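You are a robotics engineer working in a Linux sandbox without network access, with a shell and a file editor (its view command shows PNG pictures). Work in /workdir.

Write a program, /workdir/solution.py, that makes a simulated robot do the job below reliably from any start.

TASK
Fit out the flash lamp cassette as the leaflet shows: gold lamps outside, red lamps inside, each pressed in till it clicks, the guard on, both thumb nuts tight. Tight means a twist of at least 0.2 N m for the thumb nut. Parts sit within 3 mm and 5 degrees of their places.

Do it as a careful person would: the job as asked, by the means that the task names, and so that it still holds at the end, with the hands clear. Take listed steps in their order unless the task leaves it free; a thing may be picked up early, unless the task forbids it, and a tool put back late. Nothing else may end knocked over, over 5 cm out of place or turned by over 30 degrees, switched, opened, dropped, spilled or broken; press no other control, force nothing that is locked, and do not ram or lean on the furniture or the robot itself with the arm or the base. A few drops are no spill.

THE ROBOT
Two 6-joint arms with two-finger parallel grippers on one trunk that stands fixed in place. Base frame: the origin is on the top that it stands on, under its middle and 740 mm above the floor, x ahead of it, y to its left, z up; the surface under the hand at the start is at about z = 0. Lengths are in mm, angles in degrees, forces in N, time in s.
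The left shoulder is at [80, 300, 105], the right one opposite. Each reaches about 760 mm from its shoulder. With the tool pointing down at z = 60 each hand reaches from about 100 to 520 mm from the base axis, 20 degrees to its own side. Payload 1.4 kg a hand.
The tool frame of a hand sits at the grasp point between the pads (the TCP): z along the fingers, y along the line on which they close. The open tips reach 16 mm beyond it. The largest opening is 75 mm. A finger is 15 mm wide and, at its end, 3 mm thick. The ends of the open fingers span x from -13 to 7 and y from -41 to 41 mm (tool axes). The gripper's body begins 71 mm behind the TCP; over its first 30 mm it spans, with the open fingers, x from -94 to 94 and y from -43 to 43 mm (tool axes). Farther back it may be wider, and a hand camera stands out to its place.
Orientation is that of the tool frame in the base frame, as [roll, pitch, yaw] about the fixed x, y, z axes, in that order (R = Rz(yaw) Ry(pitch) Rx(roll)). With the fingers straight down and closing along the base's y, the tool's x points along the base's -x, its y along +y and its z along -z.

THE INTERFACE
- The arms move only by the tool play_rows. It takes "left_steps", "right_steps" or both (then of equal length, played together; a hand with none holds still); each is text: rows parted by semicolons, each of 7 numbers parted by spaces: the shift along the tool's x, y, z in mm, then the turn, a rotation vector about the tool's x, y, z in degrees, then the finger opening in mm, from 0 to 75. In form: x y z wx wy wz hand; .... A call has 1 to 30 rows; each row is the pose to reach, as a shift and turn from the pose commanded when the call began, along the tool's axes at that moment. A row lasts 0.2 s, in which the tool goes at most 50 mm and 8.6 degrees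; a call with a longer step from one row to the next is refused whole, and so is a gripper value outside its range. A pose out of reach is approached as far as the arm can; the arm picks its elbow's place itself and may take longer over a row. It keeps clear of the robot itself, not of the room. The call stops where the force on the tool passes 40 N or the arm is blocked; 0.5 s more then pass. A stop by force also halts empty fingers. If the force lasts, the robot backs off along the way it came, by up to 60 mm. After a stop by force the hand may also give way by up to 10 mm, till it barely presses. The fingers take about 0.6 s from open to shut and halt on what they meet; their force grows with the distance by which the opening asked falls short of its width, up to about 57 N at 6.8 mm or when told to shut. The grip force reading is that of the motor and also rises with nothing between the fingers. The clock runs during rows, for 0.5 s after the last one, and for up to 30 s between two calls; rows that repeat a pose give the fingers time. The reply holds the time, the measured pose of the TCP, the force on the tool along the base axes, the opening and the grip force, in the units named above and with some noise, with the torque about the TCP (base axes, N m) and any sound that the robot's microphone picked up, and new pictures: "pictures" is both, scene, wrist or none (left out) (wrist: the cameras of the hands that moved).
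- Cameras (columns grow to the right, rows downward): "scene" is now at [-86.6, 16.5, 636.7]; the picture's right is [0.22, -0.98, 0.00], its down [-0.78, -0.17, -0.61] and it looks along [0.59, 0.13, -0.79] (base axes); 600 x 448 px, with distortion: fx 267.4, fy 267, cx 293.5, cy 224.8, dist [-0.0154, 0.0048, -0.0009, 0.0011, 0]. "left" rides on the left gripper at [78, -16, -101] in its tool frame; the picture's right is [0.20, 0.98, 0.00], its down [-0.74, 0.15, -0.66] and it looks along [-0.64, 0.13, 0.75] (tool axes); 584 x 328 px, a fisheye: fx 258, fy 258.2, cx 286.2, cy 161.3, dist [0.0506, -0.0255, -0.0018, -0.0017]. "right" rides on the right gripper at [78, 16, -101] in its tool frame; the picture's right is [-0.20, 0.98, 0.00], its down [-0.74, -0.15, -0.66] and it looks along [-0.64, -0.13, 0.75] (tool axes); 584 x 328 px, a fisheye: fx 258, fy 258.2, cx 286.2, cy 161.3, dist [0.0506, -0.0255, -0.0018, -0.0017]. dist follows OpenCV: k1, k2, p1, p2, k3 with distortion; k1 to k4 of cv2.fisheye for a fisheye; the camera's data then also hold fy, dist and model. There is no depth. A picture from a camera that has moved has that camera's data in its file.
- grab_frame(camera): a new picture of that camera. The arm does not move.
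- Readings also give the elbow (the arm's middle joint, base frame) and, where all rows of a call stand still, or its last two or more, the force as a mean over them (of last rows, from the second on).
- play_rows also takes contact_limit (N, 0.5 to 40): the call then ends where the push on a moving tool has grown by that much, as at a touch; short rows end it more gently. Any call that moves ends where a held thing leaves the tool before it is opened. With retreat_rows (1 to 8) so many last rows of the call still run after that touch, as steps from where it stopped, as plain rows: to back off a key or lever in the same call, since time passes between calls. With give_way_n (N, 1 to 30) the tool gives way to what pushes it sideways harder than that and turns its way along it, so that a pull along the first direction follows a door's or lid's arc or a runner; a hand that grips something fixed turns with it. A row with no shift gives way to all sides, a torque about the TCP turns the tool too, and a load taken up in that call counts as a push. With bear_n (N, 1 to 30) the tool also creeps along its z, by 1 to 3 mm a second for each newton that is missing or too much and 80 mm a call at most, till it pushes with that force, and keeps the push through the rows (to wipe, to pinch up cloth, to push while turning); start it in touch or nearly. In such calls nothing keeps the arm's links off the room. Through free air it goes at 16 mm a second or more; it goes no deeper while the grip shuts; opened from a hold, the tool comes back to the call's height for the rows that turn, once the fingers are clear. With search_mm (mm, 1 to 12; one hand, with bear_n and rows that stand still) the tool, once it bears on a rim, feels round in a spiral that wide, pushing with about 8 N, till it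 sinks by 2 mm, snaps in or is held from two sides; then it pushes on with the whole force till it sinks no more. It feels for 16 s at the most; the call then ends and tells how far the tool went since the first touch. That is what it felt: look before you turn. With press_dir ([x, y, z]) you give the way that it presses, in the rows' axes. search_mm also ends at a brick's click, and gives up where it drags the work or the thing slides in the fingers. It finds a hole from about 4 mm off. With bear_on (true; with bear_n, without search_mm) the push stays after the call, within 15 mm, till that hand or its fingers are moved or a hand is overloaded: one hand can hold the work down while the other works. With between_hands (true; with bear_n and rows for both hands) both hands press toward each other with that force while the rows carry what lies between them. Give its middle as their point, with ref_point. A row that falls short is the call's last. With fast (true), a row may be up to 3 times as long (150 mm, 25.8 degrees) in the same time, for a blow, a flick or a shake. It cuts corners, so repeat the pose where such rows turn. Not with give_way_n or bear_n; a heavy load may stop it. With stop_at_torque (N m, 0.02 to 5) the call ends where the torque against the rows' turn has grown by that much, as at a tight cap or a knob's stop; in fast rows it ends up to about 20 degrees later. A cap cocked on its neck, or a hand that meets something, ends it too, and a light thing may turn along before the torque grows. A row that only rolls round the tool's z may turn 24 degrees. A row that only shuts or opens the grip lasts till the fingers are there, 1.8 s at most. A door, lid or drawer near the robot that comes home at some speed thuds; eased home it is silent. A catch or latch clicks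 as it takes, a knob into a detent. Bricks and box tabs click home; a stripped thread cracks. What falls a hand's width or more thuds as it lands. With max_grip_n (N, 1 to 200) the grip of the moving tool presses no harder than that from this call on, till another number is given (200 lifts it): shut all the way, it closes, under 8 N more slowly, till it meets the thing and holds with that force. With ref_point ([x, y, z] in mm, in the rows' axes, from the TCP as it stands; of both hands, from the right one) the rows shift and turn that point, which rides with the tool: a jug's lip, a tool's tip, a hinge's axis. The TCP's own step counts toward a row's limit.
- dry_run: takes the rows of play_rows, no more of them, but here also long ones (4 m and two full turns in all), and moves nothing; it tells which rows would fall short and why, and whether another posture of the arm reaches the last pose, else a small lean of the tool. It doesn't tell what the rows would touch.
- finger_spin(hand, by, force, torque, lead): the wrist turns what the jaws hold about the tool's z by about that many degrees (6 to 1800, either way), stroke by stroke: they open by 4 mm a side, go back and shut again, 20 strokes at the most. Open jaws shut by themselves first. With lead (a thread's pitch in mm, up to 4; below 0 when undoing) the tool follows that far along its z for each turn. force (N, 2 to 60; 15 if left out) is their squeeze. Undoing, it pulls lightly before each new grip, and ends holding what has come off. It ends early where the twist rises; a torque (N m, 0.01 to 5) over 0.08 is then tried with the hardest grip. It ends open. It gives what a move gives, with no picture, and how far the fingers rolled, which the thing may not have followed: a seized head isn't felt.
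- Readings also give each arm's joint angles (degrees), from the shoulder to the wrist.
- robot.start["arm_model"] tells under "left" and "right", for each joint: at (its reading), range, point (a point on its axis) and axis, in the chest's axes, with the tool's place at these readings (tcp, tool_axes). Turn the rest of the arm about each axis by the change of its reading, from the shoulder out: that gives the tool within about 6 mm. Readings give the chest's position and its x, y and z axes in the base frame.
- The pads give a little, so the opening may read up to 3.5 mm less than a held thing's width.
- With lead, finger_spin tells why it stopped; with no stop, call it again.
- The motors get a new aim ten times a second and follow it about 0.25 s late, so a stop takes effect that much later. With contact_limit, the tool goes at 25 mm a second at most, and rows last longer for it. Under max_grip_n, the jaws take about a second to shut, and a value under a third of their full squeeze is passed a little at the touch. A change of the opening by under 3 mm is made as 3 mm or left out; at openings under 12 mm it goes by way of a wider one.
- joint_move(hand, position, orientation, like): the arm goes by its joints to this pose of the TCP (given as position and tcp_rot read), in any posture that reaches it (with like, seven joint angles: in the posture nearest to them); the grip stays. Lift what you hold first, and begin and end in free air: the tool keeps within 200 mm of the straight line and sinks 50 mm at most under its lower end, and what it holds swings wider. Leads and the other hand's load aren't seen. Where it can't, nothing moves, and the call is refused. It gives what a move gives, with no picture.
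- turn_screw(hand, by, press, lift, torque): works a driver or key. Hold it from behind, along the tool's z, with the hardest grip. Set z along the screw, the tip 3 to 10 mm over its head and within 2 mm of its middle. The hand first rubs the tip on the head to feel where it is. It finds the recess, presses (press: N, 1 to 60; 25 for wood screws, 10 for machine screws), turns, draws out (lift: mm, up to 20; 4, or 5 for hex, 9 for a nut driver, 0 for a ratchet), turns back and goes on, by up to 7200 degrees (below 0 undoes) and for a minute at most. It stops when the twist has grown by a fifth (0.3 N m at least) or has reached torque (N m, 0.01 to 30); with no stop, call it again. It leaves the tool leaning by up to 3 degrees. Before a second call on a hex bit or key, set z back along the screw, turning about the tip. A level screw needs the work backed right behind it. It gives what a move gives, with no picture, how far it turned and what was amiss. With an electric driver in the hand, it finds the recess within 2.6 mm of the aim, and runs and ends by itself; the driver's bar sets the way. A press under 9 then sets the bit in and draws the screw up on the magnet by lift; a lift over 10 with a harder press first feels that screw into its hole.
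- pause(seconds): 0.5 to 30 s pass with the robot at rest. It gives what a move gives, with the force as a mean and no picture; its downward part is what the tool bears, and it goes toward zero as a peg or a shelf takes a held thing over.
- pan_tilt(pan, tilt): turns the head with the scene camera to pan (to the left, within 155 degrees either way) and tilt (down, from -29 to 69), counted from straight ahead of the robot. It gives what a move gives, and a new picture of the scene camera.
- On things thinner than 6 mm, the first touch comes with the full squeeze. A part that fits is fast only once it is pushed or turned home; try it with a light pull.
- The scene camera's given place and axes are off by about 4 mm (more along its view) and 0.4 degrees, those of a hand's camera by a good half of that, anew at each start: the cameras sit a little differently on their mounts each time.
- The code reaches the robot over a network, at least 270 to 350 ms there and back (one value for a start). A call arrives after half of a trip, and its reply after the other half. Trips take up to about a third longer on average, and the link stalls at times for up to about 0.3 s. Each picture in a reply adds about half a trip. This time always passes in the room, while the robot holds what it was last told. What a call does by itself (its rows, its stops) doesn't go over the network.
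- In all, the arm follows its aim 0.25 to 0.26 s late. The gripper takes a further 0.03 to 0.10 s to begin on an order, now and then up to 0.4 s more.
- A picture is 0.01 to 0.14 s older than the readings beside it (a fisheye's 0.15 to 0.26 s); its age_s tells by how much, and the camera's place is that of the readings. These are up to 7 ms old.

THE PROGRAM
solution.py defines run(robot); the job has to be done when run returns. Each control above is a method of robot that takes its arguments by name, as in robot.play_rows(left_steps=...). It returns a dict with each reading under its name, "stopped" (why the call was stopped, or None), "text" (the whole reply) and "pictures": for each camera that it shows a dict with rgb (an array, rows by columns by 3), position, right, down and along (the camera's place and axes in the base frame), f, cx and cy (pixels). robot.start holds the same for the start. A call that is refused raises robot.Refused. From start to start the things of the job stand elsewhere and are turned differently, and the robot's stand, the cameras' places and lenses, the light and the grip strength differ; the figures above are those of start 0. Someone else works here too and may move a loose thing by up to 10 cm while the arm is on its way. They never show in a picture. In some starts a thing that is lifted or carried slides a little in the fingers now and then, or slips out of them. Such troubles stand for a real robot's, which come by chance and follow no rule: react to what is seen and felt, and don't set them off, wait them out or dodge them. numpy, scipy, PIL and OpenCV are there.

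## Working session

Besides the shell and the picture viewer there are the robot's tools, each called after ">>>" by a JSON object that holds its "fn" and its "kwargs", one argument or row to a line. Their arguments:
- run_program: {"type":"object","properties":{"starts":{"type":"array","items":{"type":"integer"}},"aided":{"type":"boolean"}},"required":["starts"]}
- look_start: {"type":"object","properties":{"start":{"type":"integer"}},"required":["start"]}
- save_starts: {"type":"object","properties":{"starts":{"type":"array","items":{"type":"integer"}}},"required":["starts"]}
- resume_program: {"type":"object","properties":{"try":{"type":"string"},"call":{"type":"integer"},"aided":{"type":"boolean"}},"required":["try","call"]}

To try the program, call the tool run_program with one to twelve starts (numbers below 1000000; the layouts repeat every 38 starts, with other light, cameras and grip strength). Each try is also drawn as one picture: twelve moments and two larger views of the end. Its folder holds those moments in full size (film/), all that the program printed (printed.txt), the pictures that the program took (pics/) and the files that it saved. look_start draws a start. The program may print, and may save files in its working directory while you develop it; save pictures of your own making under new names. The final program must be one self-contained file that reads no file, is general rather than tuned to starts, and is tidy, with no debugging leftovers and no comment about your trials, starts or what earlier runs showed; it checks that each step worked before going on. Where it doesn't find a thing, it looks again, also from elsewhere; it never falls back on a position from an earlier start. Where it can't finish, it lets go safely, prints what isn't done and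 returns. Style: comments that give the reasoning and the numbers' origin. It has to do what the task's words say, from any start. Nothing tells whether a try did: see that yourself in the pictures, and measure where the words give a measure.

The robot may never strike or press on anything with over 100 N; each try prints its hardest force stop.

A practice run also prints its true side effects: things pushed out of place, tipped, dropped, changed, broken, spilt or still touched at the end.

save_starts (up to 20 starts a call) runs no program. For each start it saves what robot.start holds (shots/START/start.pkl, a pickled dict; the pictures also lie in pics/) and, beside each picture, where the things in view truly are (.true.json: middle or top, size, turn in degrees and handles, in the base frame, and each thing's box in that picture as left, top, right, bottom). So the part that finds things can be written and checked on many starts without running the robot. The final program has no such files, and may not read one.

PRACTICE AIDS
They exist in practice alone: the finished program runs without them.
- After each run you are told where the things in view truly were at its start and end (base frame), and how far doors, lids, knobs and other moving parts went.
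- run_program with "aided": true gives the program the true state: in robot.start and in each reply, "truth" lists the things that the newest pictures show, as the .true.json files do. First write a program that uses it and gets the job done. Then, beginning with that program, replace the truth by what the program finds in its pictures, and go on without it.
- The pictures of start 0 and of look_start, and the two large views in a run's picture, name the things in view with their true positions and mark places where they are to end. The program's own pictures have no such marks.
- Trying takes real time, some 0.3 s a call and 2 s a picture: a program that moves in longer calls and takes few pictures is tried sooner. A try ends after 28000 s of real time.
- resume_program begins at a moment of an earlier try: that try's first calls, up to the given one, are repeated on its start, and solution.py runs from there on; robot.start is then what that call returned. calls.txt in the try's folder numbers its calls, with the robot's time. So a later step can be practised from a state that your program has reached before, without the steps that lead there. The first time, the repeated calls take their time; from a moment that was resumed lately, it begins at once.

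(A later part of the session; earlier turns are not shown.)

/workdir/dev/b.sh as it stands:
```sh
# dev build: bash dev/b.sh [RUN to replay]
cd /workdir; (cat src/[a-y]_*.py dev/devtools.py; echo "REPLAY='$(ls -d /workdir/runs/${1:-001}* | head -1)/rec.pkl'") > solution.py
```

```bash
cd /workdir && python3 dev/sm.py 031; for s in 19 22; do grep -E "^TOPPL|^PLAN|^find (red|gold|nut)|TROUBLE" runs/031_start$s/log.txt | cut -c1-170; echo; done
```

```text
031_start19 tips -2.1..4.6 reR>(1.7) goL>(1.7) goL>(2.6) x x x x x x x x x nuL>(2.0) nuR>(3.8) nuL>(1.8) reL>(1.7) reL(0.0) z1/2 c1@21 | reL(0.5) z2/2 c1@9 | reR(0.4) z2/2 c1@9 | goL>(1.7) goL(0.0) z2/2 c1@21 | goR(0.2) z2/1 c1@12 | guL(0.0) z-1/-0 | nuL(0.1) z-1 t0.35 | nuL>(1.6) nuL(0.0) z-0 t0.47 |
031_start22 tips -1.4..2.3 reR>(1.7) goR>(1.6) nuL>(1.6) nuL>(1.6) reR>(2.2) reR>(1.7) reL(0.0) z1/2 c1@9 | reR(0.0) z1/-0 c1@12 | reR(0.0) z0/1 c1@9 | goR>(1.6) goL(0.0) z2/1 c1@15 | goR(0.1) z1/1 c1@15 | guL(0.0) z-0/-0 | nuL>(1.6) nuL(0.0) z-1 t0.31 | nuL(0.4) z-1 t0.32 |
find red 0.96 shape 0 100
PLAN red right RELAY cost 1.7 TOPPLED [-0.2  0.6 -0.8] [-0.4  0.6 -0.7] [ 94.2 154.8] -> [138.4 100.9]
TOPPLED red [([343.0, -102.0, 9.0], 0), ([148.0, 107.0, 8.0], 90), ([246.0, -118.0, 9.0], 0), ([522.0, -99.0, 9.0], 0), ([436.0, -180.0, 9.0], 0)]
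find gold 0.97 shape 0 111
find gold 0.99 shape 0 95
PLAN gold left RELAY cost 1.7 TOPPLED [ 0.5 -0.1 -0.9] [-0.5 -0.5 -0.8] [ 335.8 -100.5] -> [ 318.4 -120.9]
find gold 0.94 shape 0 74
find gold 0.97 shape 0 88
PLAN gold left RELAY cost 2.6 TOPPLED [ 0.4 -0.3 -0.9] [-0.6 -0.5 -0.7] [ 342.7 -169. ] -> [178.2 -60.5]
TOPPLED gold [([188.0, -59.0, 8.0], 90), ([148.0, 107.0, 8.0], 90), ([246.0, -118.0, 9.0], 0), ([522.0, -99.0, 9.0], 0), ([436.0, -180.0, 9.0], 0)]
find nut 1.00 shape 0 31
PLAN nut left RELAY cost 2.0 TOPPLED [ 0.6 -0.1 -0.8] [ 0.2 -0.6 -0.8] [517.6 368.7] -> [224.1 228.6]
TOPPLED nut [([106.0, 467.0, 9.0], 0), ([229.0, 241.0, 14.0], 90)]
find nut 1.00 shape 8 41
PLAN nut right RELAY cost 3.8 TOPPLED [-0.2  0.5 -0.8] [-0.4  0.5 -0.7] [221.  242.8] -> [211.6  90. ]
find nut 0.93 shape 7 38
find nut 0.89 shape 7 34
find nut 1.00 shape 0 32
PLAN nut left RELAY cost 1.8 TOPPLED [-0. -0. -1.] [ 0.  0. -1.] [100.7 471.8] -> [220. 300.]
TOPPLED nut [([224.0, 301.0, 9.0], 0), ([229.0, 241.0, 14.0], 90)]
find red 0.95 shape 2 127
PLAN red left RELAY cost 1.7 TOPPLED [-0.4  0.  -0.9] [ 0.7  0.4 -0.6] [139.4 105.8] -> [200.4  80.4]
find red 0.98 shape 0 118
PLAN red left home cost 0.0 {'_pitch': 10.0, '_roll': 0.0, '_back': 42.0} [200.8  79. ] -> [384.1 197.8] 0.0
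find red 0.99 shape 0 117
PLAN red left home cost 0.5 {'_pitch': 10.0, '_roll': 0.0, '_back': 42.0} [ 235.8 -120.3] -> [422.1 197.2] 0.0
find red 0.98 shape 0 92
PLAN red right home cost 0.4 {'_pitch': 25.0, '_roll': -6.0, '_back': 42.0} [ 511.4 -101.1] -> [345.8 198.5] 0.0
find gold 0.91 shape 2 116
PLAN gold left RELAY cost 1.7 TOPPLED [-0.3 -0.3 -0.9] [ 0.8 -0.2 -0.6] [177.  -61.6] -> [200.5 -20. ]
find gold 0.96 shape 0 107
PLAN gold left home cost 0.0 {'_pitch': 10.0, '_roll': 0.0, '_back': 42.0} [201.7 -20.5] -> [459.6 197.1] 0.0
find gold 0.95 shape 0 92
PLAN gold right home cost 0.2 {'_pitch': 20.0, '_roll': -6.0, '_back': 42.0} [ 425.5 -180.8] -> [307.7 199. ] 0.0
PLAN guard left home cost 0.0 {'_pitch': 6.0, '_roll': 0.0, '_back': 0.0} [368.9 559.7] -> [383.8 197.6] 0.0
find nut 1.00 shape 8 32
find nut 1.00 shape 0 31
PLAN nut left home cost 0.1 {'_pitch': 5.0} [218.2 300. ] -> [382.8  72.8] 190.0
find nut 0.95 shape 8 33
PLAN nut left RELAY cost 1.6 TOPPLED [ 0.2 -0.6 -0.8] [ 0.1  0.6 -0.8] [221.7 242.3] -> [222.3 252.8]
find nut 1.00 shape 0 32
PLAN nut left home cost 0.0 {'_pitch': 0.0} [219.2 231.7] -> [385.2 322.9] 190.0

find red 0.99 shape 0 148
PLAN red right RELAY cost 1.7 TOPPLED [-0.4  0.1 -0.9] [ 0.   0.7 -0.7] [ 200.5 -299.6] -> [240.  -98.1]
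TOPPLED red [([254.0, -154.0, 9.0], 0), ([251.0, -96.0, 8.0], 90), ([398.0, -277.0, 9.0], 0), ([456.0, -290.0, 9.0], 0), ([608.0, -358.0, 9.0], 0)]
find gold 0.96 shape 0 114
PLAN gold right RELAY cost 1.6 TOPPLED [ 0.4  0.4 -0.8] [ 0.5 -0.5 -0.7] [ 246.1 -154.2] -> [ 220.5 -181.8]
TOPPLED gold [([227.0, -181.0, 8.0], 90), ([251.0, -96.0, 8.0], 90), ([398.0, -277.0, 9.0], 0), ([456.0, -290.0, 9.0], 0), ([608.0, -358.0, 9.0], 0)]
find nut 1.00 shape 0 31
PLAN nut left RELAY cost 1.6 TOPPLED [ 0.3 -0.  -1. ] [ 0.2 -0.5 -0.9] [328.9 259.7] -> [303.2 231.3]
find nut 1.00 shape 0 41
PLAN nut left RELAY cost 1.6 TOPPLED [ 0.2 -0.2 -1. ] [ 0.3 -0.5 -0.8] [245.4 256.6] -> [244.6 232. ]
TOPPLED nut [([247.0, 239.0, 11.0], 45), ([505.0, 114.0, 9.0], 0)]
find red 0.98 shape 2 142
PLAN red right RELAY cost 2.2 TOPPLED [ 0.2  0.5 -0.9] [ 0.5  0.5 -0.7] [246.8 -95.9] -> [140.4 -39.7]
find red 0.93 shape 2 119
PLAN red right RELAY cost 1.7 TOPPLED [ 0.2  0.5 -0.9] [ 0.5  0.5 -0.7] [243.8 -95.9] -> [140.4 -39.7]
find red 0.95 shape 0 108
PLAN red left home cost 0.0 {'_pitch': 10.0, '_roll': 0.0, '_back': 42.0} [142.9 -35.4] -> [313.7  67. ] 0.0
find red 0.98 shape 0 117
find red 0.99 shape 0 132
PLAN red right home cost 0.0 {'_pitch': 10.0, '_roll': 0.0, '_back': 42.0} [ 391.4 -276.6] -> [316.9  28.8] 0.0
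find red 0.98 shape 0 127
PLAN red right home cost 0.0 {'_pitch': 10.0, '_roll': 0.0, '_back': 42.0} [ 448. -289.] -> [310.2 103.4] 0.0
find gold 0.94 shape 1 138
PLAN gold right RELAY cost 1.6 TOPPLED [ 0.3 -0.3 -0.9] [-0.   0.8 -0.6] [ 220.5 -180.5] -> [ 279.9 -119.5]
find gold 0.95 shape 0 104
PLAN gold left home cost 0.0 {'_pitch': 10.0, '_roll': 0.0, '_back': 42.0} [ 283.7 -120.3] -> [319.6 -10.2] 0.0
find gold 0.96 shape 0 98
PLAN gold right home cost 0.1 {'_pitch': 20.0, '_roll': 0.0, '_back': 42.0} [ 601.9 -358. ] -> [306.7 141.5] 0.0
PLAN guard left home cost 0.0 {'_pitch': 6.0, '_roll': 0.0, '_back': 0.0} [387.8 423. ] -> [313.2  65.5] 0.0
find nut 1.00 shape 2 40
PLAN nut left RELAY cost 1.6 TOPPLED [ 0.2 -0.5 -0.9] [ 0.1 -0.2 -1. ] [242.5 240.4] -> [223.1 211.4]
find nut 1.00 shape 0 32
PLAN nut left home cost 0.0 {'_pitch': 0.0} [218.9 223.1] -> [188.   54.6] 190.0
find nut 1.00 shape 0 30
PLAN nut left home cost 0.4 {'_pitch': 10.0} [500.3 111.4] -> [437.9  75.7] 190.0
```

View /workdir/runs/031_start19/film.png

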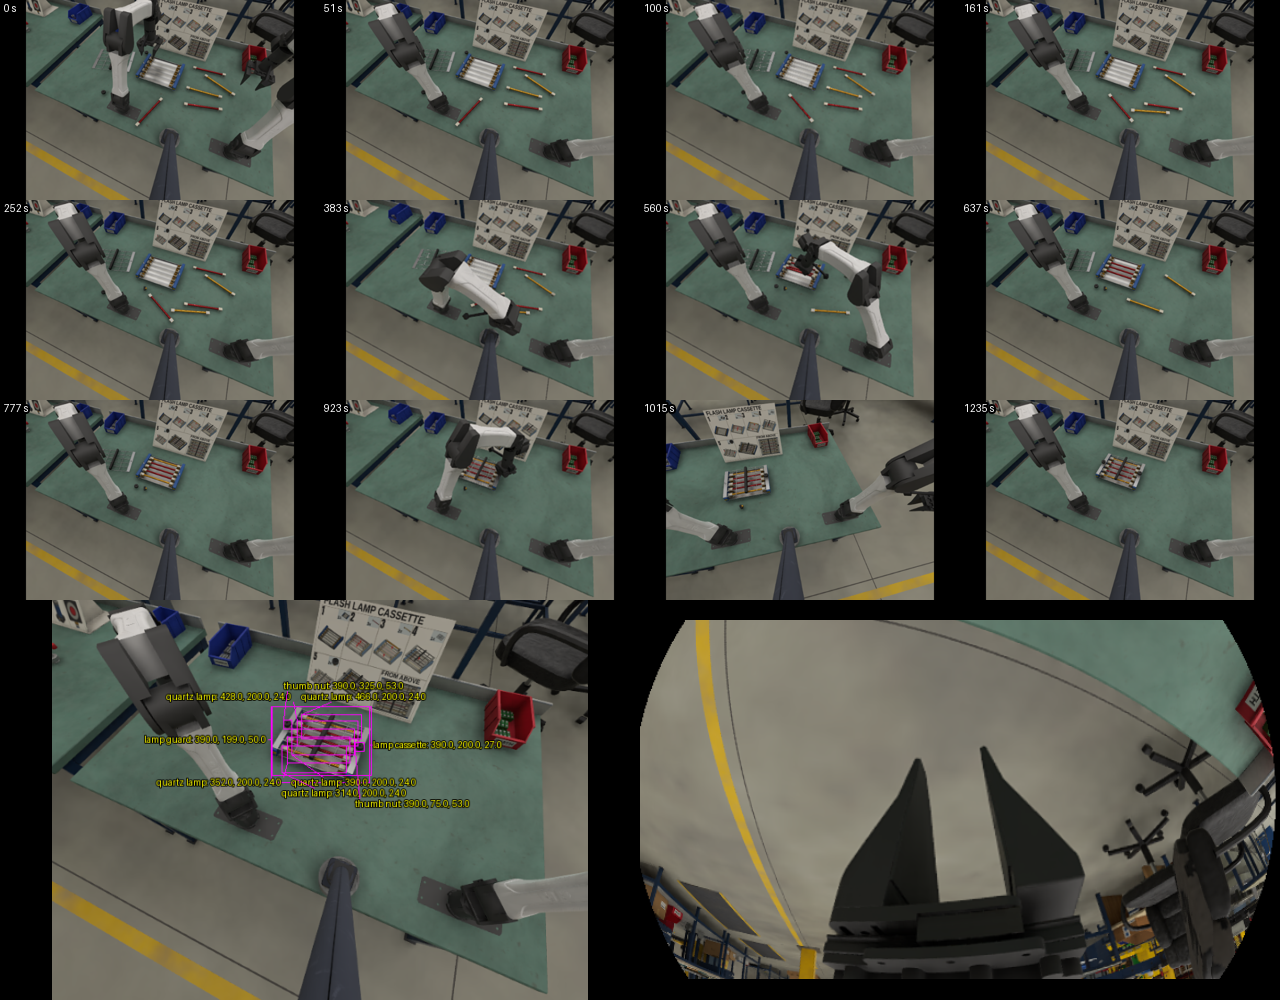

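```bash
cd /workdir && cp solution.py v/sol_031.py; n=$(grep -n "PLAN red right RELAY cost 2.2" runs/031_start22/log.txt | cut -d: -f1); sed -n "$((n-3)),$((n+18))p" runs/031_start22/log.txt | cut -c1-190; echo; n=$(grep -n "PLAN nut right RELAY cost 3.8" runs/031_start19/log.txt | cut -d: -f1); sed -n "$((n-6)),$((n+26))p" runs/031_start19/log.txt | cut -c1-190; echo; grep -A1 "^stock" runs/031_start19/log.txt | tail -14 | cut -c1-160
```

```text
find red 0.98 shape 2 142
  pic 019 find red 0.99/147 | red [251 -96   8]/178/90 err [-4.2  0.1  1. ]
  [ 208.6] l  3 [151.5 -90.4  99.4] F [ 0.3 -0.4  0.2] w 29.9 g 0 tw 0.02    
PLAN red right RELAY cost 2.2 TOPPLED [ 0.2  0.5 -0.9] [ 0.5  0.5 -0.7] [246.8 -95.9] -> [140.4 -39.7]
  [ 214.7] l 21 [222.6 544.3 136.4] F [1.8 2.2 1.8] w 29.9 g 0 tw 0.02    
  [ 218.6] r 15 [ 133.  -140.7   90.4] F [0.8 0.  1.1] w 75.0 g 0 tw 0.02    
find red 0.93 shape 2 119
  pic 020 find red 0.94/137 | red [251 -96   8]/178/90 err [-7.2  0.1  1. ]
  [ 220.8] r  3 [ 132.6 -140.4   90.4] F [ 0.2  0.  -0.3] w 29.5 g 0 tw 0.01    
PLAN red right RELAY cost 1.7 TOPPLED [ 0.2  0.5 -0.9] [ 0.5  0.5 -0.7] [243.8 -95.9] -> [140.4 -39.7]
  [ 226.3] r 13 [ 181.9 -113.9   40.6] F [-0.2 -0.1  1.2] w 29.5 g 0 tw 0.01    
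  pic 021 see red 0.99/188 | red [251 -96   8]/178/90 err [-8.2 -0.7  0.9]
  [ 230.0] r 13 [ 184.3 -107.6   21.4] F [ -1.5 -10.2  13.4] w 29.7 g 0 tw 0.03    
  [ 231.7] r  3 [ 186.9 -101.2   19.6] F [ 0.2 -2.9  6.3] w 10.6 g 56 tw -0.01    
  tips at 0.3
  pic 022 see red 0.97/99 | red [252 -92   8]/178/91 err [-8.1 -1.4  1. ]
  [ 233.8] r  5 [ 181.7 -114.4   38.3] F [ 0.2  1.2 -1.7] w 10.6 g 56 tw -0.11    
  [ 235.8] r  5 [ 179.2 -115.5   93. ] F [-0.7 -0.4 -2.4] w 10.6 g 56 tw 0.01    
  [ 241.5] r 24 [161.4 -93.2  99.3] F [0.1 1.3 0.5] w 10.6 g 57 tw -0.06    
  [ 243.4] r  5 [ 151.6 -106.1   40.4] F [ 0.3 -0.5  1.8] w 10.6 g 56 tw 0.01    
  [ 245.2] r  5 [163.2 -91.   22.4] F [-1.5 -0.9  1.6] w 10.6 g 56 tw 0.06    
  [ 246.9] r  3 [164.6 -89.6  23.7] F [-1.6 -1.1  1.8] w 29.5 g 0 tw 0.03    

  [ 219.3] l  3 [215.1 258.3  91.8] F [ 0.4 -0.6 -0.7] w 44.2 g 0 tw -0.02    
TOPPLED nut [([106.0, 467.0, 9.0], 0), ([229.0, 241.0, 14.0], 90)]
  [ 223.9] l 10 [212.4 184.  106.3] F [-0.2  1.4 -0.3] w 75.0 g 0 tw -0.05    
find nut 1.00 shape 8 41
  pic 019 find nut 1.00/41 | nut [229 241  14]/-159/90 err [-8.   1.8 -5. ]
  [ 226.2] l  3 [212.5 184.7 106.6] F [-0.  -0.4 -0.1] w 44.0 g 0 tw -0.00    
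PLAN nut right RELAY cost 3.8 TOPPLED [-0.2  0.5 -0.8] [-0.4  0.5 -0.7] [221.  242.8] -> [211.6  90. ]
  [ 231.1] l 12 [225.4 543.1 137.3] F [-1.5 -2.3 -1.6] w 44.0 g 0 tw -0.01    
  [ 237.0] r 25 [208.9 154.   71. ] F [-1.4 -3.6 -0.3] w 74.8 g 0 tw -0.01    
find nut 0.93 shape 7 38
find nut 0.89 shape 7 34
  pic 020 find nut 0.91/43 | nut [229 241  14]/-159/90 err [-8.6  3.8 -5.1]
  [ 240.0] r  3 [209.3 154.2  71.6] F [-0.7 -2.8 -0.6] w 43.6 g 0 tw -0.03    
NO PLAN
  [ 251.0] r 25 [ 231.3 -538.4  127. ] F [-0.9  2.  -1.4] w 43.6 g 0 tw -0.01    
stock: cassette 0.75 [381. 197.] leaflet 1.00 [592. 146.]
   gold 0.98 183,-56 gold 0.92 429,-182 guard 0.53 369,556 nut 0.83 444,574 red 0.99 144,106 red 0.95 240,-119 red 0.79 516,-104
  [ 259.2] l 16 [401.2 600.3 105.8] F [-3.7 -2.6 -1.1] w 75.0 g 0 tw -0.01    
  pic 021 find  | nut [106 467   9]/89/0 err [338. 107.   0.]
  [ 264.8] l 23 [-20.5 588.5 133.5] F [-0.   0.7  0. ] w 75.0 g 0 tw -0.04    
stock: cassette 0.75 [381. 194.] leaflet 1.00 [592. 146.]
   gold 0.99 186,-62 gold 0.98 435,-182 guard 0.64 366,550 guard 0.47 396,559 red 0.99 144,100 red 0.99 243,-125 red 0.84 519,-101
  [ 270.8] l 10 [225.5 541.  133.6] F [-1.2 -1.4 -2.1] w 75.0 g 0 tw -0.01    
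  [ 273.7] r 10 [ -11.6 -588.3  119.3] F [-0.5 -2.1  0.5] w 43.6 g 0 tw 0.01    
stock: cassette 0.83 [381. 200.] leaflet 1.00 [592. 146.]
   gold 0.99 186,-56 gold 0.89 432,-173 guard 0.71 369,559 guard 0.58 342,553 nut 0.88 222,241 nut 0.83 447,577 red 1.00 147,112 red 0.93 240,-113 red 0.77 513,-98
  [ 279.6] r  8 [ 129.6 -492.6  149.2] F [ 0.3 -2.4  1.8] w 74.8 g 0 tw -0.01    
spot [ 130. -515.   10.]
  pic 022 sweep  | 
  [ 282.1] r  7 [ 227.2 -540.8  129.5] F [-1.9  2.1 -1.7] w 74.8 g 0 tw 0.00    
  [ 283.8] l  4 [206.4 532.1 140.9] F [2.1 2.8 1.2] w 75.0 g 0 tw 0.01    
spot [240. 585.  10.]
  pic 023 sweep  | 

stock: cassette 0.83 [387. 197.] leaflet 1.00 [592. 146.]
   nut 0.98 213,298
--
stock: cassette 0.84 [387. 197.] leaflet 1.00 [592. 146.]
   
--
stock: cassette 0.86 [387. 194.] leaflet 1.00 [592. 146.]
   
--
stock: cassette 0.86 [387. 203.] leaflet 1.00 [592. 146.]
   nut 0.88 225,244
--
stock: cassette 0.83 [387. 197.] leaflet 1.00 [592. 146.]
   nut 0.97 216,229
```

```bash
cd /workdir && bash dev/b.sh 022 && cp solution.py v/sol_032.py && python3 -m py_compile solution.py && echo ok
```

```text
ok
```

>>> {"fn": "run_program", "kwargs": {
  "starts": [23,24,25,26,27,29,30,31,32,33,34,35],
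  "aided": true
}}

```text
start 23: the program ran to its end; ended at 1163 s after 382 calls; force stops 0; side effects: none; picture: runs/032_start23/film.png
truly, at the start (base frame, mm): lamp cassette middle [421.0, 213.0, 27.0], turned -13.0 degrees; lamp guard middle [402.0, 574.0, 10.0], turned 165.0 degrees; quartz lamp middle [489.0, -190.0, 9.0], turned 112.0 degrees; quartz lamp middle [313.0, 39.0, 9.0], turned -177.0 degrees; quartz lamp middle [398.0, -139.0, 9.0], turned -90.0 degrees; quartz lamp middle [215.0, -125.0, 9.0], turned -157.0 degrees; quartz lamp middle [568.0, -155.0, 9.0], turned -86.0 degrees; thumb nut middle [193.0, 299.0, 9.0], turned 84.0 degrees; thumb nut middle [164.0, 474.0, 9.0], turned -93.0 degrees; terminal block middle [666.0, -358.0, 12.0], turned 98.0 degrees; leaflet middle [696.0, 130.0, 133.0], turned -90.0 degrees; terminal block middle [718.0, -350.0, 12.0], turned 91.0 degrees; parts bin middle [719.0, -360.0, 38.0], turned -86.0 degrees; terminal block middle [770.0, -366.0, 12.0], turned 97.0 degrees
truly, at the end (base frame, mm): lamp cassette middle [421.0, 213.0, 27.0], turned -13.0 degrees; lamp guard middle [420.0, 214.0, 50.0], turned -13.0 degrees; quartz lamp middle [438.0, 287.0, 24.0], turned 167.0 degrees; quartz lamp middle [421.0, 213.0, 24.0], turned 167.0 degrees; quartz lamp middle [413.0, 176.0, 24.0], turned -13.0 degrees; quartz lamp middle [429.0, 250.0, 24.0], turned -13.0 degrees; quartz lamp middle [404.0, 139.0, 24.0], turned 167.0 degrees; thumb nut middle [543.0, 185.0, 53.0], turned 9.0 degrees; thumb nut middle [299.0, 241.0, 53.0], turned -36.0 degrees
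Trying again: the gold lamp stays up on the rim of its place.
The cassette is fitted out.

start 24: the program ran to its end; ended at 928 s after 312 calls; force stops 0; side effects: none; picture: runs/032_start24/film.png
truly, at the start (base frame, mm): lamp cassette middle [429.0, 168.0, 27.0], turned -1.0 degrees; lamp guard middle [450.0, 496.0, 10.0], turned -77.0 degrees; quartz lamp middle [328.0, -274.0, 9.0], turned -81.0 degrees; quartz lamp middle [233.0, -153.0, 9.0], turned -68.0 degrees; quartz lamp middle [387.0, -181.0, 9.0], turned -89.0 degrees; quartz lamp middle [560.0, -271.0, 9.0], turned -88.0 degrees; quartz lamp middle [490.0, -211.0, 9.0], turned 109.0 degrees; thumb nut middle [249.0, 504.0, 9.0], turned 66.0 degrees; thumb nut middle [182.0, 166.0, 9.0], turned -64.0 degrees; parts bin middle [719.0, -460.0, 38.0], turned -86.0 degrees; leaflet middle [705.0, 5.0, 133.0], turned -85.0 degrees
truly, at the end (base frame, mm): lamp cassette middle [429.0, 168.0, 27.0], turned -1.0 degrees; lamp guard middle [428.0, 168.0, 50.0], turned 180.0 degrees; quartz lamp middle [430.0, 244.0, 24.0], turned -1.0 degrees; quartz lamp middle [429.0, 168.0, 24.0], turned -1.0 degrees; quartz lamp middle [429.0, 206.0, 24.0], turned -1.0 degrees; quartz lamp middle [428.0, 130.0, 24.0], turned -1.0 degrees; quartz lamp middle [428.0, 92.0, 24.0], turned 179.0 degrees; thumb nut middle [554.0, 166.0, 53.0], turned 64.0 degrees; thumb nut middle [304.0, 170.0, 53.0], turned 10.0 degrees
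The cassette is fitted out.

start 25: the program ran to its end; ended at 878 s after 298 calls; force stops 0; side effects: none; picture: runs/032_start25/film.png
truly, at the start (base frame, mm): lamp cassette middle [355.0, 247.0, 27.0], turned -91.0 degrees; lamp guard middle [448.0, 634.0, 10.0], turned -52.0 degrees; quartz lamp middle [352.0, -60.0, 9.0], turned -86.0 degrees; quartz lamp middle [143.0, 142.0, 9.0], turned 76.0 degrees; quartz lamp middle [612.0, -175.0, 9.0], turned -72.0 degrees; quartz lamp middle [442.0, -22.0, 9.0], turned 106.0 degrees; quartz lamp middle [185.0, -131.0, 9.0], turned 131.0 degrees; thumb nut middle [165.0, 373.0, 9.0], turned -73.0 degrees; thumb nut middle [315.0, 434.0, 9.0], turned -108.0 degrees; terminal block middle [666.0, -358.0, 12.0], turned 98.0 degrees; terminal block middle [718.0, -350.0, 12.0], turned 91.0 degrees; parts bin middle [719.0, -360.0, 38.0], turned -86.0 degrees; terminal block middle [770.0, -366.0, 12.0], turned 97.0 degrees
truly, at the end (base frame, mm): lamp cassette middle [355.0, 247.0, 27.0], turned -91.0 degrees; lamp guard middle [356.0, 247.0, 50.0], turned -91.0 degrees; quartz lamp middle [279.0, 249.0, 24.0], turned -92.0 degrees; quartz lamp middle [355.0, 247.0, 24.0], turned 89.0 degrees; quartz lamp middle [317.0, 248.0, 24.0], turned -91.0 degrees; quartz lamp middle [393.0, 246.0, 24.0], turned -91.0 degrees; quartz lamp middle [431.0, 245.0, 24.0], turned -91.0 degrees; thumb nut middle [358.0, 372.0, 53.0], turned -57.0 degrees; thumb nut middle [352.0, 122.0, 53.0], turned -52.0 degrees
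The cassette is fitted out.

start 26: the program ran to its end; ended at 1090 s after 369 calls; force stops 0; side effects: none; picture: runs/032_start26/film.png
truly, at the start (base frame, mm): lamp cassette middle [342.0, 207.0, 27.0], turned -161.0 degrees; lamp guard middle [529.0, 535.0, 10.0], turned 177.0 degrees; quartz lamp middle [290.0, -75.0, 9.0], turned -100.0 degrees; quartz lamp middle [108.0, -50.0, 9.0], turned -112.0 degrees; quartz lamp middle [365.0, -125.0, 9.0], turned -101.0 degrees; quartz lamp middle [487.0, -190.0, 9.0], turned 90.0 degrees; quartz lamp middle [443.0, -132.0, 9.0], turned -93.0 degrees; thumb nut middle [273.0, 441.0, 9.0], turned -117.0 degrees; thumb nut middle [203.0, 446.0, 9.0], turned -84.0 degrees; terminal block middle [666.0, -358.0, 12.0], turned 98.0 degrees; terminal block middle [718.0, -350.0, 12.0], turned 91.0 degrees; parts bin middle [719.0, -360.0, 38.0], turned -86.0 degrees; terminal block middle [770.0, -366.0, 12.0], turned 97.0 degrees
truly, at the end (base frame, mm): lamp cassette middle [342.0, 207.0, 27.0], turned -161.0 degrees; lamp guard middle [342.0, 206.0, 50.0], turned 19.0 degrees; quartz lamp middle [367.0, 135.0, 24.0], turned 19.0 degrees; quartz lamp middle [342.0, 207.0, 24.0], turned 19.0 degrees; quartz lamp middle [355.0, 171.0, 24.0], turned 19.0 degrees; quartz lamp middle [330.0, 243.0, 24.0], turned -161.0 degrees; quartz lamp middle [317.0, 278.0, 24.0], turned 19.0 degrees; thumb nut middle [224.0, 166.0, 53.0], turned -58.0 degrees; thumb nut middle [460.0, 247.0, 53.0], turned 2.0 degrees
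Trying again: the cassette is not where it was.
Trying again: the cassette is not where it was.
Trying again: the cassette is not where it was.
Trying again: the cassette is not where it was.
The cassette is fitted out.

start 27: the program ran to its end; ended at 921 s after 307 calls; force stops 0; side effects: none; picture: runs/032_start27/film.png
truly, at the start (base frame, mm): lamp cassette middle [393.0, 142.0, 27.0], turned -5.0 degrees; lamp guard middle [280.0, 613.0, 10.0], turned -149.0 degrees; quartz lamp middle [122.0, 14.0, 9.0], turned -86.0 degrees; quartz lamp middle [345.0, -209.0, 9.0], turned 71.0 degrees; quartz lamp middle [635.0, -151.0, 9.0], turned 72.0 degrees; quartz lamp middle [515.0, -100.0, 9.0], turned -92.0 degrees; quartz lamp middle [448.0, -143.0, 9.0], turned -97.0 degrees; thumb nut middle [309.0, 390.0, 9.0], turned 171.0 degrees; thumb nut middle [141.0, 231.0, 9.0], turned 77.0 degrees; leaflet middle [662.0, 272.0, 133.0], turned -90.0 degrees; terminal block middle [666.0, -358.0, 12.0], turned 98.0 degrees; terminal block middle [718.0, -350.0, 12.0], turned 91.0 degrees; parts bin middle [719.0, -360.0, 38.0], turned -86.0 degrees; terminal block middle [770.0, -366.0, 12.0], turned 97.0 degrees
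truly, at the end (base frame, mm): lamp cassette middle [393.0, 142.0, 27.0], turned -5.0 degrees; lamp guard middle [392.0, 142.0, 50.0], turned 176.0 degrees; quartz lamp middle [400.0, 217.0, 24.0], turned -5.0 degrees; quartz lamp middle [393.0, 142.0, 24.0], turned 175.0 degrees; quartz lamp middle [390.0, 104.0, 24.0], turned -5.0 degrees; quartz lamp middle [396.0, 180.0, 24.0], turned -5.0 degrees; quartz lamp middle [387.0, 66.0, 24.0], turned 175.0 degrees; thumb nut middle [518.0, 131.0, 53.0], turned 165.0 degrees; thumb nut middle [269.0, 152.0, 53.0], turned 130.0 degrees
The cassette is fitted out.

start 29: the program ran to its end; ended at 862 s after 284 calls; force stops 0; side effects: none; picture: runs/032_start29/film.png
truly, at the start (base frame, mm): lamp cassette middle [393.0, 71.0, 27.0], turned 179.0 degrees; lamp guard middle [423.0, 389.0, 10.0], turned 96.0 degrees; quartz lamp middle [322.0, -274.0, 9.0], turned 80.0 degrees; quartz lamp middle [142.0, -103.0, 9.0], turned 123.0 degrees; quartz lamp middle [382.0, -232.0, 9.0], turned -92.0 degrees; quartz lamp middle [524.0, -209.0, 9.0], turned -79.0 degrees; quartz lamp middle [439.0, -289.0, 9.0], turned 101.0 degrees; thumb nut middle [234.0, 368.0, 9.0], turned 48.0 degrees; thumb nut middle [389.0, 212.0, 9.0], turned -94.0 degrees; leaflet middle [717.0, 97.0, 133.0], turned -91.0 degrees; parts bin middle [719.0, -460.0, 38.0], turned -86.0 degrees
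truly, at the end (base frame, mm): lamp cassette middle [393.0, 72.0, 27.0], turned 179.0 degrees; lamp guard middle [392.0, 71.0, 50.0], turned -1.0 degrees; quartz lamp middle [394.0, 148.0, 24.0], turned -1.0 degrees; quartz lamp middle [393.0, 72.0, 24.0], turned -1.0 degrees; quartz lamp middle [393.0, 110.0, 24.0], turned 179.0 degrees; quartz lamp middle [392.0, 34.0, 24.0], turned -1.0 degrees; quartz lamp middle [392.0, -4.0, 24.0], turned -1.0 degrees; thumb nut middle [518.0, 70.0, 53.0], turned 73.0 degrees; thumb nut middle [268.0, 73.0, 53.0], turned -42.0 degrees
The cassette is fitted out.

start 30: the program ran to its end; ended at 895 s after 303 calls; force stops 0; side effects: none; picture: runs/032_start30/film.png
truly, at the start (base frame, mm): lamp cassette middle [316.0, -25.0, 27.0], turned 11.0 degrees; lamp guard middle [291.0, 341.0, 10.0], turned -10.0 degrees; quartz lamp middle [341.0, -338.0, 9.0], turned -86.0 degrees; quartz lamp middle [232.0, -329.0, 9.0], turned -97.0 degrees; quartz lamp middle [409.0, -279.0, 9.0], turned -89.0 degrees; quartz lamp middle [512.0, -309.0, 9.0], turned -79.0 degrees; quartz lamp middle [454.0, -314.0, 9.0], turned -86.0 degrees; thumb nut middle [97.0, 49.0, 9.0], turned 177.0 degrees; thumb nut middle [530.0, 178.0, 9.0], turned -93.0 degrees; leaflet middle [686.0, -105.0, 133.0], turned -90.0 degrees; terminal block middle [666.0, -558.0, 12.0], turned 98.0 degrees; terminal block middle [666.0, 559.0, 12.0], turned 95.0 degrees; terminal block middle [718.0, -550.0, 12.0], turned 91.0 degrees; parts bin middle [719.0, -560.0, 38.0], turned -86.0 degrees; terminal block middle [719.0, 565.0, 12.0], turned 92.0 degrees; parts bin middle [719.0, 560.0, 38.0], turned -86.0 degrees
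truly, at the end (base frame, mm): lamp cassette middle [316.0, -25.0, 27.0], turned 11.0 degrees; lamp guard middle [316.0, -25.0, 50.0], turned -169.0 degrees; quartz lamp middle [331.0, -99.0, 24.0], turned 11.0 degrees; quartz lamp middle [316.0, -25.0, 24.0], turned 12.0 degrees; quartz lamp middle [323.0, -62.0, 24.0], turned -168.0 degrees; quartz lamp middle [308.0, 12.0, 24.0], turned 11.0 degrees; quartz lamp middle [301.0, 50.0, 24.0], turned -169.0 degrees; thumb nut middle [193.0, -50.0, 53.0], turned -35.0 degrees; thumb nut middle [438.0, 0.0, 53.0], turned -119.0 degrees; terminal block middle [666.0, -558.0, 12.0], turned 98.0 degrees; terminal block middle [666.0, 559.0, 12.0], turned 95.0 degrees
The cassette is fitted out.

start 31: the program ran to its end; ended at 924 s after 314 calls; force stops 0; side effects: none; picture: runs/032_start31/film.png
truly, at the start (base frame, mm): lamp cassette middle [362.0, 143.0, 27.0], turned -98.0 degrees; lamp guard middle [384.0, 450.0, 10.0], turned -92.0 degrees; quartz lamp middle [265.0, -144.0, 9.0], turned -88.0 degrees; quartz lamp middle [227.0, -140.0, 9.0], turned -92.0 degrees; quartz lamp middle [347.0, -260.0, 9.0], turned -113.0 degrees; quartz lamp middle [546.0, -200.0, 9.0], turned 173.0 degrees; quartz lamp middle [132.0, -132.0, 9.0], turned 84.0 degrees; thumb nut middle [177.0, 284.0, 9.0], turned 161.0 degrees; thumb nut middle [57.0, 473.0, 9.0], turned -142.0 degrees; terminal block middle [616.0, -408.0, 12.0], turned 98.0 degrees; leaflet middle [655.0, 158.0, 133.0], turned -88.0 degrees; terminal block middle [668.0, -400.0, 12.0], turned 91.0 degrees; parts bin middle [669.0, -410.0, 38.0], turned -86.0 degrees
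truly, at the end (base frame, mm): lamp cassette middle [361.0, 143.0, 27.0], turned -98.0 degrees; lamp guard middle [361.0, 143.0, 50.0], turned -98.0 degrees; quartz lamp middle [286.0, 153.0, 24.0], turned -98.0 degrees; quartz lamp middle [361.0, 143.0, 24.0], turned -98.0 degrees; quartz lamp middle [324.0, 148.0, 24.0], turned -98.0 degrees; quartz lamp middle [399.0, 138.0, 24.0], turned -98.0 degrees; quartz lamp middle [437.0, 133.0, 24.0], turned 82.0 degrees; thumb nut middle [378.0, 267.0, 53.0], turned 169.0 degrees; thumb nut middle [345.0, 19.0, 53.0], turned 60.0 degrees; terminal block middle [616.0, -408.0, 12.0], turned 98.0 degrees; terminal block middle [616.0, 709.0, 12.0], turned 95.0 degrees
Trying again: the gold lamp has slipped out of the fingers.
The cassette is fitted out.

start 32: the program ran to its end; ended at 865 s after 285 calls; force stops 0; side effects: none; picture: runs/032_start32/film.png
truly, at the start (base frame, mm): lamp cassette middle [370.0, 67.0, 27.0], turned 14.0 degrees; lamp guard middle [446.0, 493.0, 10.0], turned -170.0 degrees; quartz lamp middle [323.0, -234.0, 9.0], turned -82.0 degrees; quartz lamp middle [208.0, -349.0, 9.0], turned 64.0 degrees; quartz lamp middle [411.0, -299.0, 9.0], turned -90.0 degrees; quartz lamp middle [611.0, -185.0, 9.0], turned -5.0 degrees; quartz lamp middle [465.0, -213.0, 9.0], turned -96.0 degrees; thumb nut middle [376.0, 298.0, 9.0], turned 71.0 degrees; thumb nut middle [372.0, 246.0, 9.0], turned -18.0 degrees; leaflet middle [658.0, 62.0, 133.0], turned -90.0 degrees; terminal block middle [666.0, -508.0, 12.0], turned 98.0 degrees; terminal block middle [718.0, -500.0, 12.0], turned 91.0 degrees; parts bin middle [719.0, -510.0, 38.0], turned -86.0 degrees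; terminal block middle [770.0, -516.0, 12.0], turned 97.0 degrees
truly, at the end (base frame, mm): lamp cassette middle [371.0, 68.0, 27.0], turned 14.0 degrees; lamp guard middle [371.0, 68.0, 50.0], turned 14.0 degrees; quartz lamp middle [390.0, -6.0, 24.0], turned -166.0 degrees; quartz lamp middle [381.0, 31.0, 24.0], turned 14.0 degrees; quartz lamp middle [371.0, 68.0, 24.0], turned 14.0 degrees; quartz lamp middle [362.0, 105.0, 24.0], turned 14.0 degrees; quartz lamp middle [353.0, 142.0, 24.0], turned -166.0 degrees; thumb nut middle [492.0, 99.0, 53.0], turned 87.0 degrees; thumb nut middle [250.0, 37.0, 53.0], turned 65.0 degrees
The cassette is fitted out.

start 33: the program ran to its end; ended at 829 s after 268 calls; force stops 0; side effects: none; picture: runs/032_start33/film.png
truly, at the start (base frame, mm): lamp cassette middle [434.0, 79.0, 27.0], turned -101.0 degrees; lamp guard middle [451.0, 404.0, 10.0], turned 81.0 degrees; quartz lamp middle [329.0, -243.0, 9.0], turned -86.0 degrees; quartz lamp middle [235.0, -263.0, 9.0], turned -104.0 degrees; quartz lamp middle [132.0, -103.0, 9.0], turned -8.0 degrees; quartz lamp middle [561.0, -215.0, 9.0], turned -65.0 degrees; quartz lamp middle [400.0, -263.0, 9.0], turned -94.0 degrees; thumb nut middle [279.0, 267.0, 9.0], turned -122.0 degrees; thumb nut middle [255.0, 91.0, 9.0], turned 29.0 degrees; leaflet middle [698.0, 151.0, 133.0], turned -94.0 degrees; terminal block middle [666.0, -508.0, 12.0], turned 98.0 degrees; terminal block middle [718.0, -500.0, 12.0], turned 91.0 degrees; parts bin middle [719.0, -510.0, 38.0], turned -86.0 degrees; terminal block middle [770.0, -516.0, 12.0], turned 97.0 degrees
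truly, at the end (base frame, mm): lamp cassette middle [434.0, 79.0, 27.0], turned -101.0 degrees; lamp guard middle [433.0, 78.0, 50.0], turned 79.0 degrees; quartz lamp middle [509.0, 64.0, 24.0], turned -101.0 degrees; quartz lamp middle [471.0, 71.0, 24.0], turned -102.0 degrees; quartz lamp middle [434.0, 79.0, 24.0], turned -102.0 degrees; quartz lamp middle [397.0, 86.0, 24.0], turned 78.0 degrees; quartz lamp middle [360.0, 94.0, 24.0], turned -101.0 degrees; thumb nut middle [459.0, 201.0, 53.0], turned -62.0 degrees; thumb nut middle [409.0, -44.0, 53.0], turned 141.0 degrees
The cassette is fitted out.

start 34: the program ran to its end; ended at 1011 s after 344 calls; force stops 0; side effects: none; picture: runs/032_start34/film.png
truly, at the start (base frame, mm): lamp cassette middle [413.0, -26.0, 27.0], turned 4.0 degrees; lamp guard middle [357.0, 365.0, 10.0], turned 70.0 degrees; quartz lamp middle [269.0, -333.0, 9.0], turned -94.0 degrees; quartz lamp middle [137.0, -49.0, 9.0], turned 80.0 degrees; quartz lamp middle [360.0, -315.0, 9.0], turned -69.0 degrees; quartz lamp middle [573.0, -364.0, 9.0], turned -48.0 degrees; quartz lamp middle [445.0, -306.0, 9.0], turned -87.0 degrees; thumb nut middle [443.0, 167.0, 9.0], turned 9.0 degrees; thumb nut middle [180.0, 210.0, 9.0], turned -138.0 degrees; terminal block middle [666.0, -558.0, 12.0], turned 98.0 degrees; terminal block middle [666.0, 559.0, 12.0], turned 95.0 degrees; leaflet middle [680.0, -8.0, 133.0], turned -87.0 degrees; terminal block middle [718.0, -550.0, 12.0], turned 91.0 degrees; parts bin middle [719.0, -560.0, 38.0], turned -86.0 degrees; terminal block middle [719.0, 565.0, 12.0], turned 92.0 degrees; parts bin middle [719.0, 560.0, 38.0], turned -86.0 degrees
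truly, at the end (base frame, mm): lamp cassette middle [413.0, -26.0, 27.0], turned 4.0 degrees; lamp guard middle [412.0, -26.0, 50.0], turned 4.0 degrees; quartz lamp middle [418.0, -102.0, 24.0], turned -176.0 degrees; quartz lamp middle [413.0, -26.0, 24.0], turned 4.0 degrees; quartz lamp middle [416.0, -64.0, 24.0], turned 4.0 degrees; quartz lamp middle [410.0, 11.0, 24.0], turned 4.0 degrees; quartz lamp middle [407.0, 49.0, 24.0], turned -176.0 degrees; thumb nut middle [288.0, -35.0, 53.0], turned 47.0 degrees; thumb nut middle [538.0, -18.0, 53.0], turned 146.0 degrees; terminal block middle [666.0, -558.0, 12.0], turned 98.0 degrees
The cassette is fitted out.

start 35: the program ran to its end; ended at 858 s after 281 calls; force stops 0; side effects: none; picture: runs/032_start35/film.png
truly, at the start (base frame, mm): lamp cassette middle [275.0, 129.0, 27.0], turned 178.0 degrees; lamp guard middle [438.0, 450.0, 10.0], turned -87.0 degrees; quartz lamp middle [329.0, -144.0, 9.0], turned -77.0 degrees; quartz lamp middle [270.0, -208.0, 9.0], turned -92.0 degrees; quartz lamp middle [222.0, -184.0, 9.0], turned -90.0 degrees; quartz lamp middle [445.0, -302.0, 9.0], turned 65.0 degrees; quartz lamp middle [545.0, -205.0, 9.0], turned -80.0 degrees; thumb nut middle [156.0, 275.0, 9.0], turned -57.0 degrees; thumb nut middle [236.0, 285.0, 9.0], turned -10.0 degrees; leaflet middle [711.0, 204.0, 133.0], turned -90.0 degrees; parts bin middle [719.0, -460.0, 38.0], turned -86.0 degrees
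truly, at the end (base frame, mm): lamp cassette middle [275.0, 129.0, 27.0], turned 178.0 degrees; lamp guard middle [274.0, 129.0, 50.0], turned 179.0 degrees; quartz lamp middle [277.0, 205.0, 24.0], turned -2.0 degrees; quartz lamp middle [276.0, 167.0, 24.0], turned -2.0 degrees; quartz lamp middle [275.0, 129.0, 24.0], turned -2.0 degrees; quartz lamp middle [274.0, 91.0, 24.0], turned -2.0 degrees; quartz lamp middle [273.0, 53.0, 24.0], turned 178.0 degrees; thumb nut middle [150.0, 132.0, 53.0], turned -49.0 degrees; thumb nut middle [400.0, 125.0, 53.0], turned 34.0 degrees; terminal block middle [666.0, -458.0, 12.0], turned 98.0 degrees
The cassette is fitted out.
```

```bash
cd /workdir; python3 dev/sm.py 032 | cut -c1-520; python3 dev/t59.py 032 031
```

```text
032_start23 tips -0.2..0.9 reL(0.0) z1/2 c1@18 | reL(0.0) z2/2 c1@24 | reL(0.1) z2/2 c1@15 | goL(1.2) z2/6 z3/10 z2/18 z2/8 !![the gold lamp stays up on the rim of its place]@277 goL(2.2) goL(1.7) z1/5 z2/4 c1@18 | goR>(2.1) goL(0.0) z2/1 c1@9 | guL(2.0) z-1/-1 | nuL(1.8) z-1 t0.34 | nuL(0.0) z0 t0.35 |
032_start24 tips -0.6..0.9 reL(0.0) z2/2 c1@15 | reL(0.4) reL(0.2) z2/3 c1@15 | reR(0.6) z3/0 z3/-0 c1@9 | goL(0.7) z2/2 c1@27 | goR(0.1) z2/1 c1@21 | guL(0.0) z-1/0 | nuL(2.7) z-0 t0.34 | nuL(0.0) z-0 t0.41 |
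032_start25 tips -0.8..1.2 x reL(0.0) reL(0.0) z2/2 c1@15 | reL(0.0) z2/2 c1@12 | reR>(2.3) reL(0.0) z1/2 c1@9 | goL(0.2) z3/1 c1@15 | goL(0.0) z2/1 c1@9 | guL(0.2) z0/-0 | nuL(0.0) z-1 t0.39 | nuL(0.0) z0 t0.46 |
032_start26 tips -1.2..0.8 reL(0.0) z2/2 c1@12 | reL(0.0) z1/2 c1@12 | reR>(1.7) reL(0.0) z1/2 c1@12 | goL(0.0) z2/3 c1@21 | goL(0.2) z3/3 c1@15 | guL(2.3) !![the cassette is not where it was]@282 guL(2.5) !![the cassette is not where it was]@326 guL(0.8) !![the cassette is not where it was]@364 guL(2.8) !![the cassette is not where it was]@399 guL(3.2) z-0/-0 | nuL(0.0) z-2 t0.34 | nuL(0.1) z-0 t0.33 |
032_start27 tips -1.3..0.9 reL(0.4) z1/4 c1@21 | reL(1.8) z2/4 c1@21 | reR(2.3) z1/1 c1@24 | goL(0.0) z1/2 c1@9 | goR(0.0) z2/2 c1@21 | x guL(0.0) z-1/-0 | nuL(1.6) z-0 t0.44 | nuL(0.3) z-0 t0.43 |
032_start29 tips -0.9..1.0 reR(0.0) z2/2 c1@9 | reR(0.1) z2/0 c1@21 | reR(0.1) z4/4 c1@21 | goR(0.4) z3/2 c1@21 | goR(0.0) z2/2 c1@18 | guL(0.0) z-1/-0 | nuL(1.5) z-1 t0.36 | nuL(0.0) z-0 t0.45 |
032_start30 tips -0.9..2.4 reR(0.0) z1/2 c1@12 | reR(0.0) z2/3 c1@18 | reR(0.0) reR(0.2) z1/5 c1@15 | goR(0.0) z1/5 c1@18 | goR(0.0) z1/6 z1/3 c1@15 | guL(0.0) z-1/0 | x x nuR(0.1) z-1 t0.35 | nuL(1.4) z-1 t0.47 |
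032_start31 tips -0.9..0.9 reL(0.0) z2/1 c1@15 | reR(0.1) reR(0.1) z1/2 c1@21 | reR(0.0) z1/1 c1@12 | goL(0.0) z2/1 c1@21 | goL(0.0) !![the gold lamp has slipped out of the fingers]@234 goR(0.0) z2/1 c1@12 | guL(0.0) z-1/-0 | x x x x nuL(1.0) z-1 t0.38 | nuL(0.1) z-1 t0.43 |
032_start32 tips -0.5..0.2 reR(0.0) reR(1.0) z2/2 c1@21 | reR(0.0) z2/2 c1@18 | reR(0.5) z2/-1 c1@12 | goR(0.0) z1/4 c1@21 | goR(0.1) z1/1 c1@9 | guL(2.0) z-1/-0 | nuL(0.0) z-1 t0.38 | nuL(0.9) z-0 t0.42 |
032_start33 tips -1.3..0.7 reL(0.0) z2/1 c1@15 | reR(0.2) z2/0 c1@12 | reR(0.1) z3/1 c1@18 | goR(0.4) z2/2 c1@21 | goR(0.0) z2/3 c1@15 | guL(0.0) z-0/0 | nuR(0.2) z-0 t0.32 | nuL(0.1) z-1 t0.33 |
032_start34 tips -0.3..1.4 reR(0.0) z2/2 c1@18 | reR(0.0) z2/2 c1@15 | reR(0.0) z2/1 c1@21 | goR(0.0) z2/2 c1@24 | goR(0.0) goR(0.3) z1/2 c1@15 | guL(2.3) z7/13 z-0/-0 | nuL(0.2) z-1 t0.44 | nuR(3.6) z-0 t0.33 |
032_start35 tips -0.9..0.7 reL(0.0) z2/2 c1@21 | reL(0.0) z1/1 c1@15 | reR(0.0) z2/3 c1@12 | goL(0.0) z2/2 c1@15 | goR(0.1) z2/4 z2/4 z2/4 c1@12 | guL(0.0) z-1/-0 | nuL(0.0) z-0 t0.34 | nuL(0.3) z-1 t0.40 |
l 5 1 err [ 0.   0.1 -0.1] [0. 0. 0.] true x 0.3 0.0 hand x -0.3 0.0 tries [1]
l 10 23 err [-0.7 -0.2  0.5] [0.5 0.4 0.4] true x 0.7 0.7 hand x -0.2 0.8 tries [23]
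l 15 2 err [-0.7  0.1  0.6] [0.6 0.2 0.1] true x 0.3 0.6 hand x 0.1 0.7 tries [2]
l 20 3 err [-1.8  0.   0.7] [1.  0.5 0.7] true x 2.0 1.3 hand x 0.4 0.4 tries [3]
l 25 1 err [-1.4 -0.3  0.7] [0. 0. 0.] true x 1.0 0.0 hand x 0.7 0.0 tries [1]
l 30 3 err [-1.8 -0.3  1. ] [0.3 0.1 0.2] true x 1.8 0.1 hand x -1.2 0.9 tries [1 1 0 1]
r 5 2 err [-0.8  0.   1.1] [0.2 0.4 0.1] true x 0.8 0.6 hand x -0.5 0.0 tries [2]
r 10 20 err [-1.   0.2  0.7] [0.6 0.4 0.8] true x 1.0 1.0 hand x 0.5 0.7 tries [18  1  1]
r 15 4 err [-1.1  0.1  0.2] [0.2 0.6 0.2] true x 1.0 0.2 hand x 0.5 0.5 tries [4]
r 20 7 err [-1.2 -0.   0.4] [0.6 0.4 0.6] true x 1.1 0.5 hand x 0.2 1.4 tries [6 1]
r 25 4 err [-0.6 -0.   1. ] [0.6 0.6 0.2] true x 0.4 0.6 hand x -0.2 0.6 tries [4]
r 30 1 err [-0.6  0.3 -0.4] [0. 0. 0.] true x 0.3 0.0 hand x 1.3 0.0 tries [1]
l [30.   6.  66.  -2.  -0.1  1.1  1.9 -2.5] (np.int64(4), '032_start23', np.float64(1.6), np.float64(5.9))
l [30.   6.  66.  -1.4 -0.4  1.2  1.9 -0.8] (np.int64(2), '032_start23', np.float64(1.2), np.float64(5.4))
r [20.  12.  42.  -1.6 -0.5  1.   1.6 -2. ] (np.int64(2), '032_start24', np.float64(2.6), np.float64(0.1))
r [10.   0.  42.   0.5  0.7  2.1 -0.6  2.3] (np.int64(2), '032_start30', np.float64(0.6), np.float64(6.0))
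r [10.  -6.  42.  -1.3  0.8  1.4  1.7 -0.3] (np.int64(3), '032_start35', np.float64(1.9), np.float64(4.5))
[[ 1.  -0.1  0.1 -0.8  0. ]
 [-0.1  1.  -0.1  0.   0.1]
 [ 0.1 -0.1  1.  -0.1  0. ]
 [-0.8  0.  -0.1  1.  -0. ]
 [ 0.   0.1  0.  -0.   1. ]]
```

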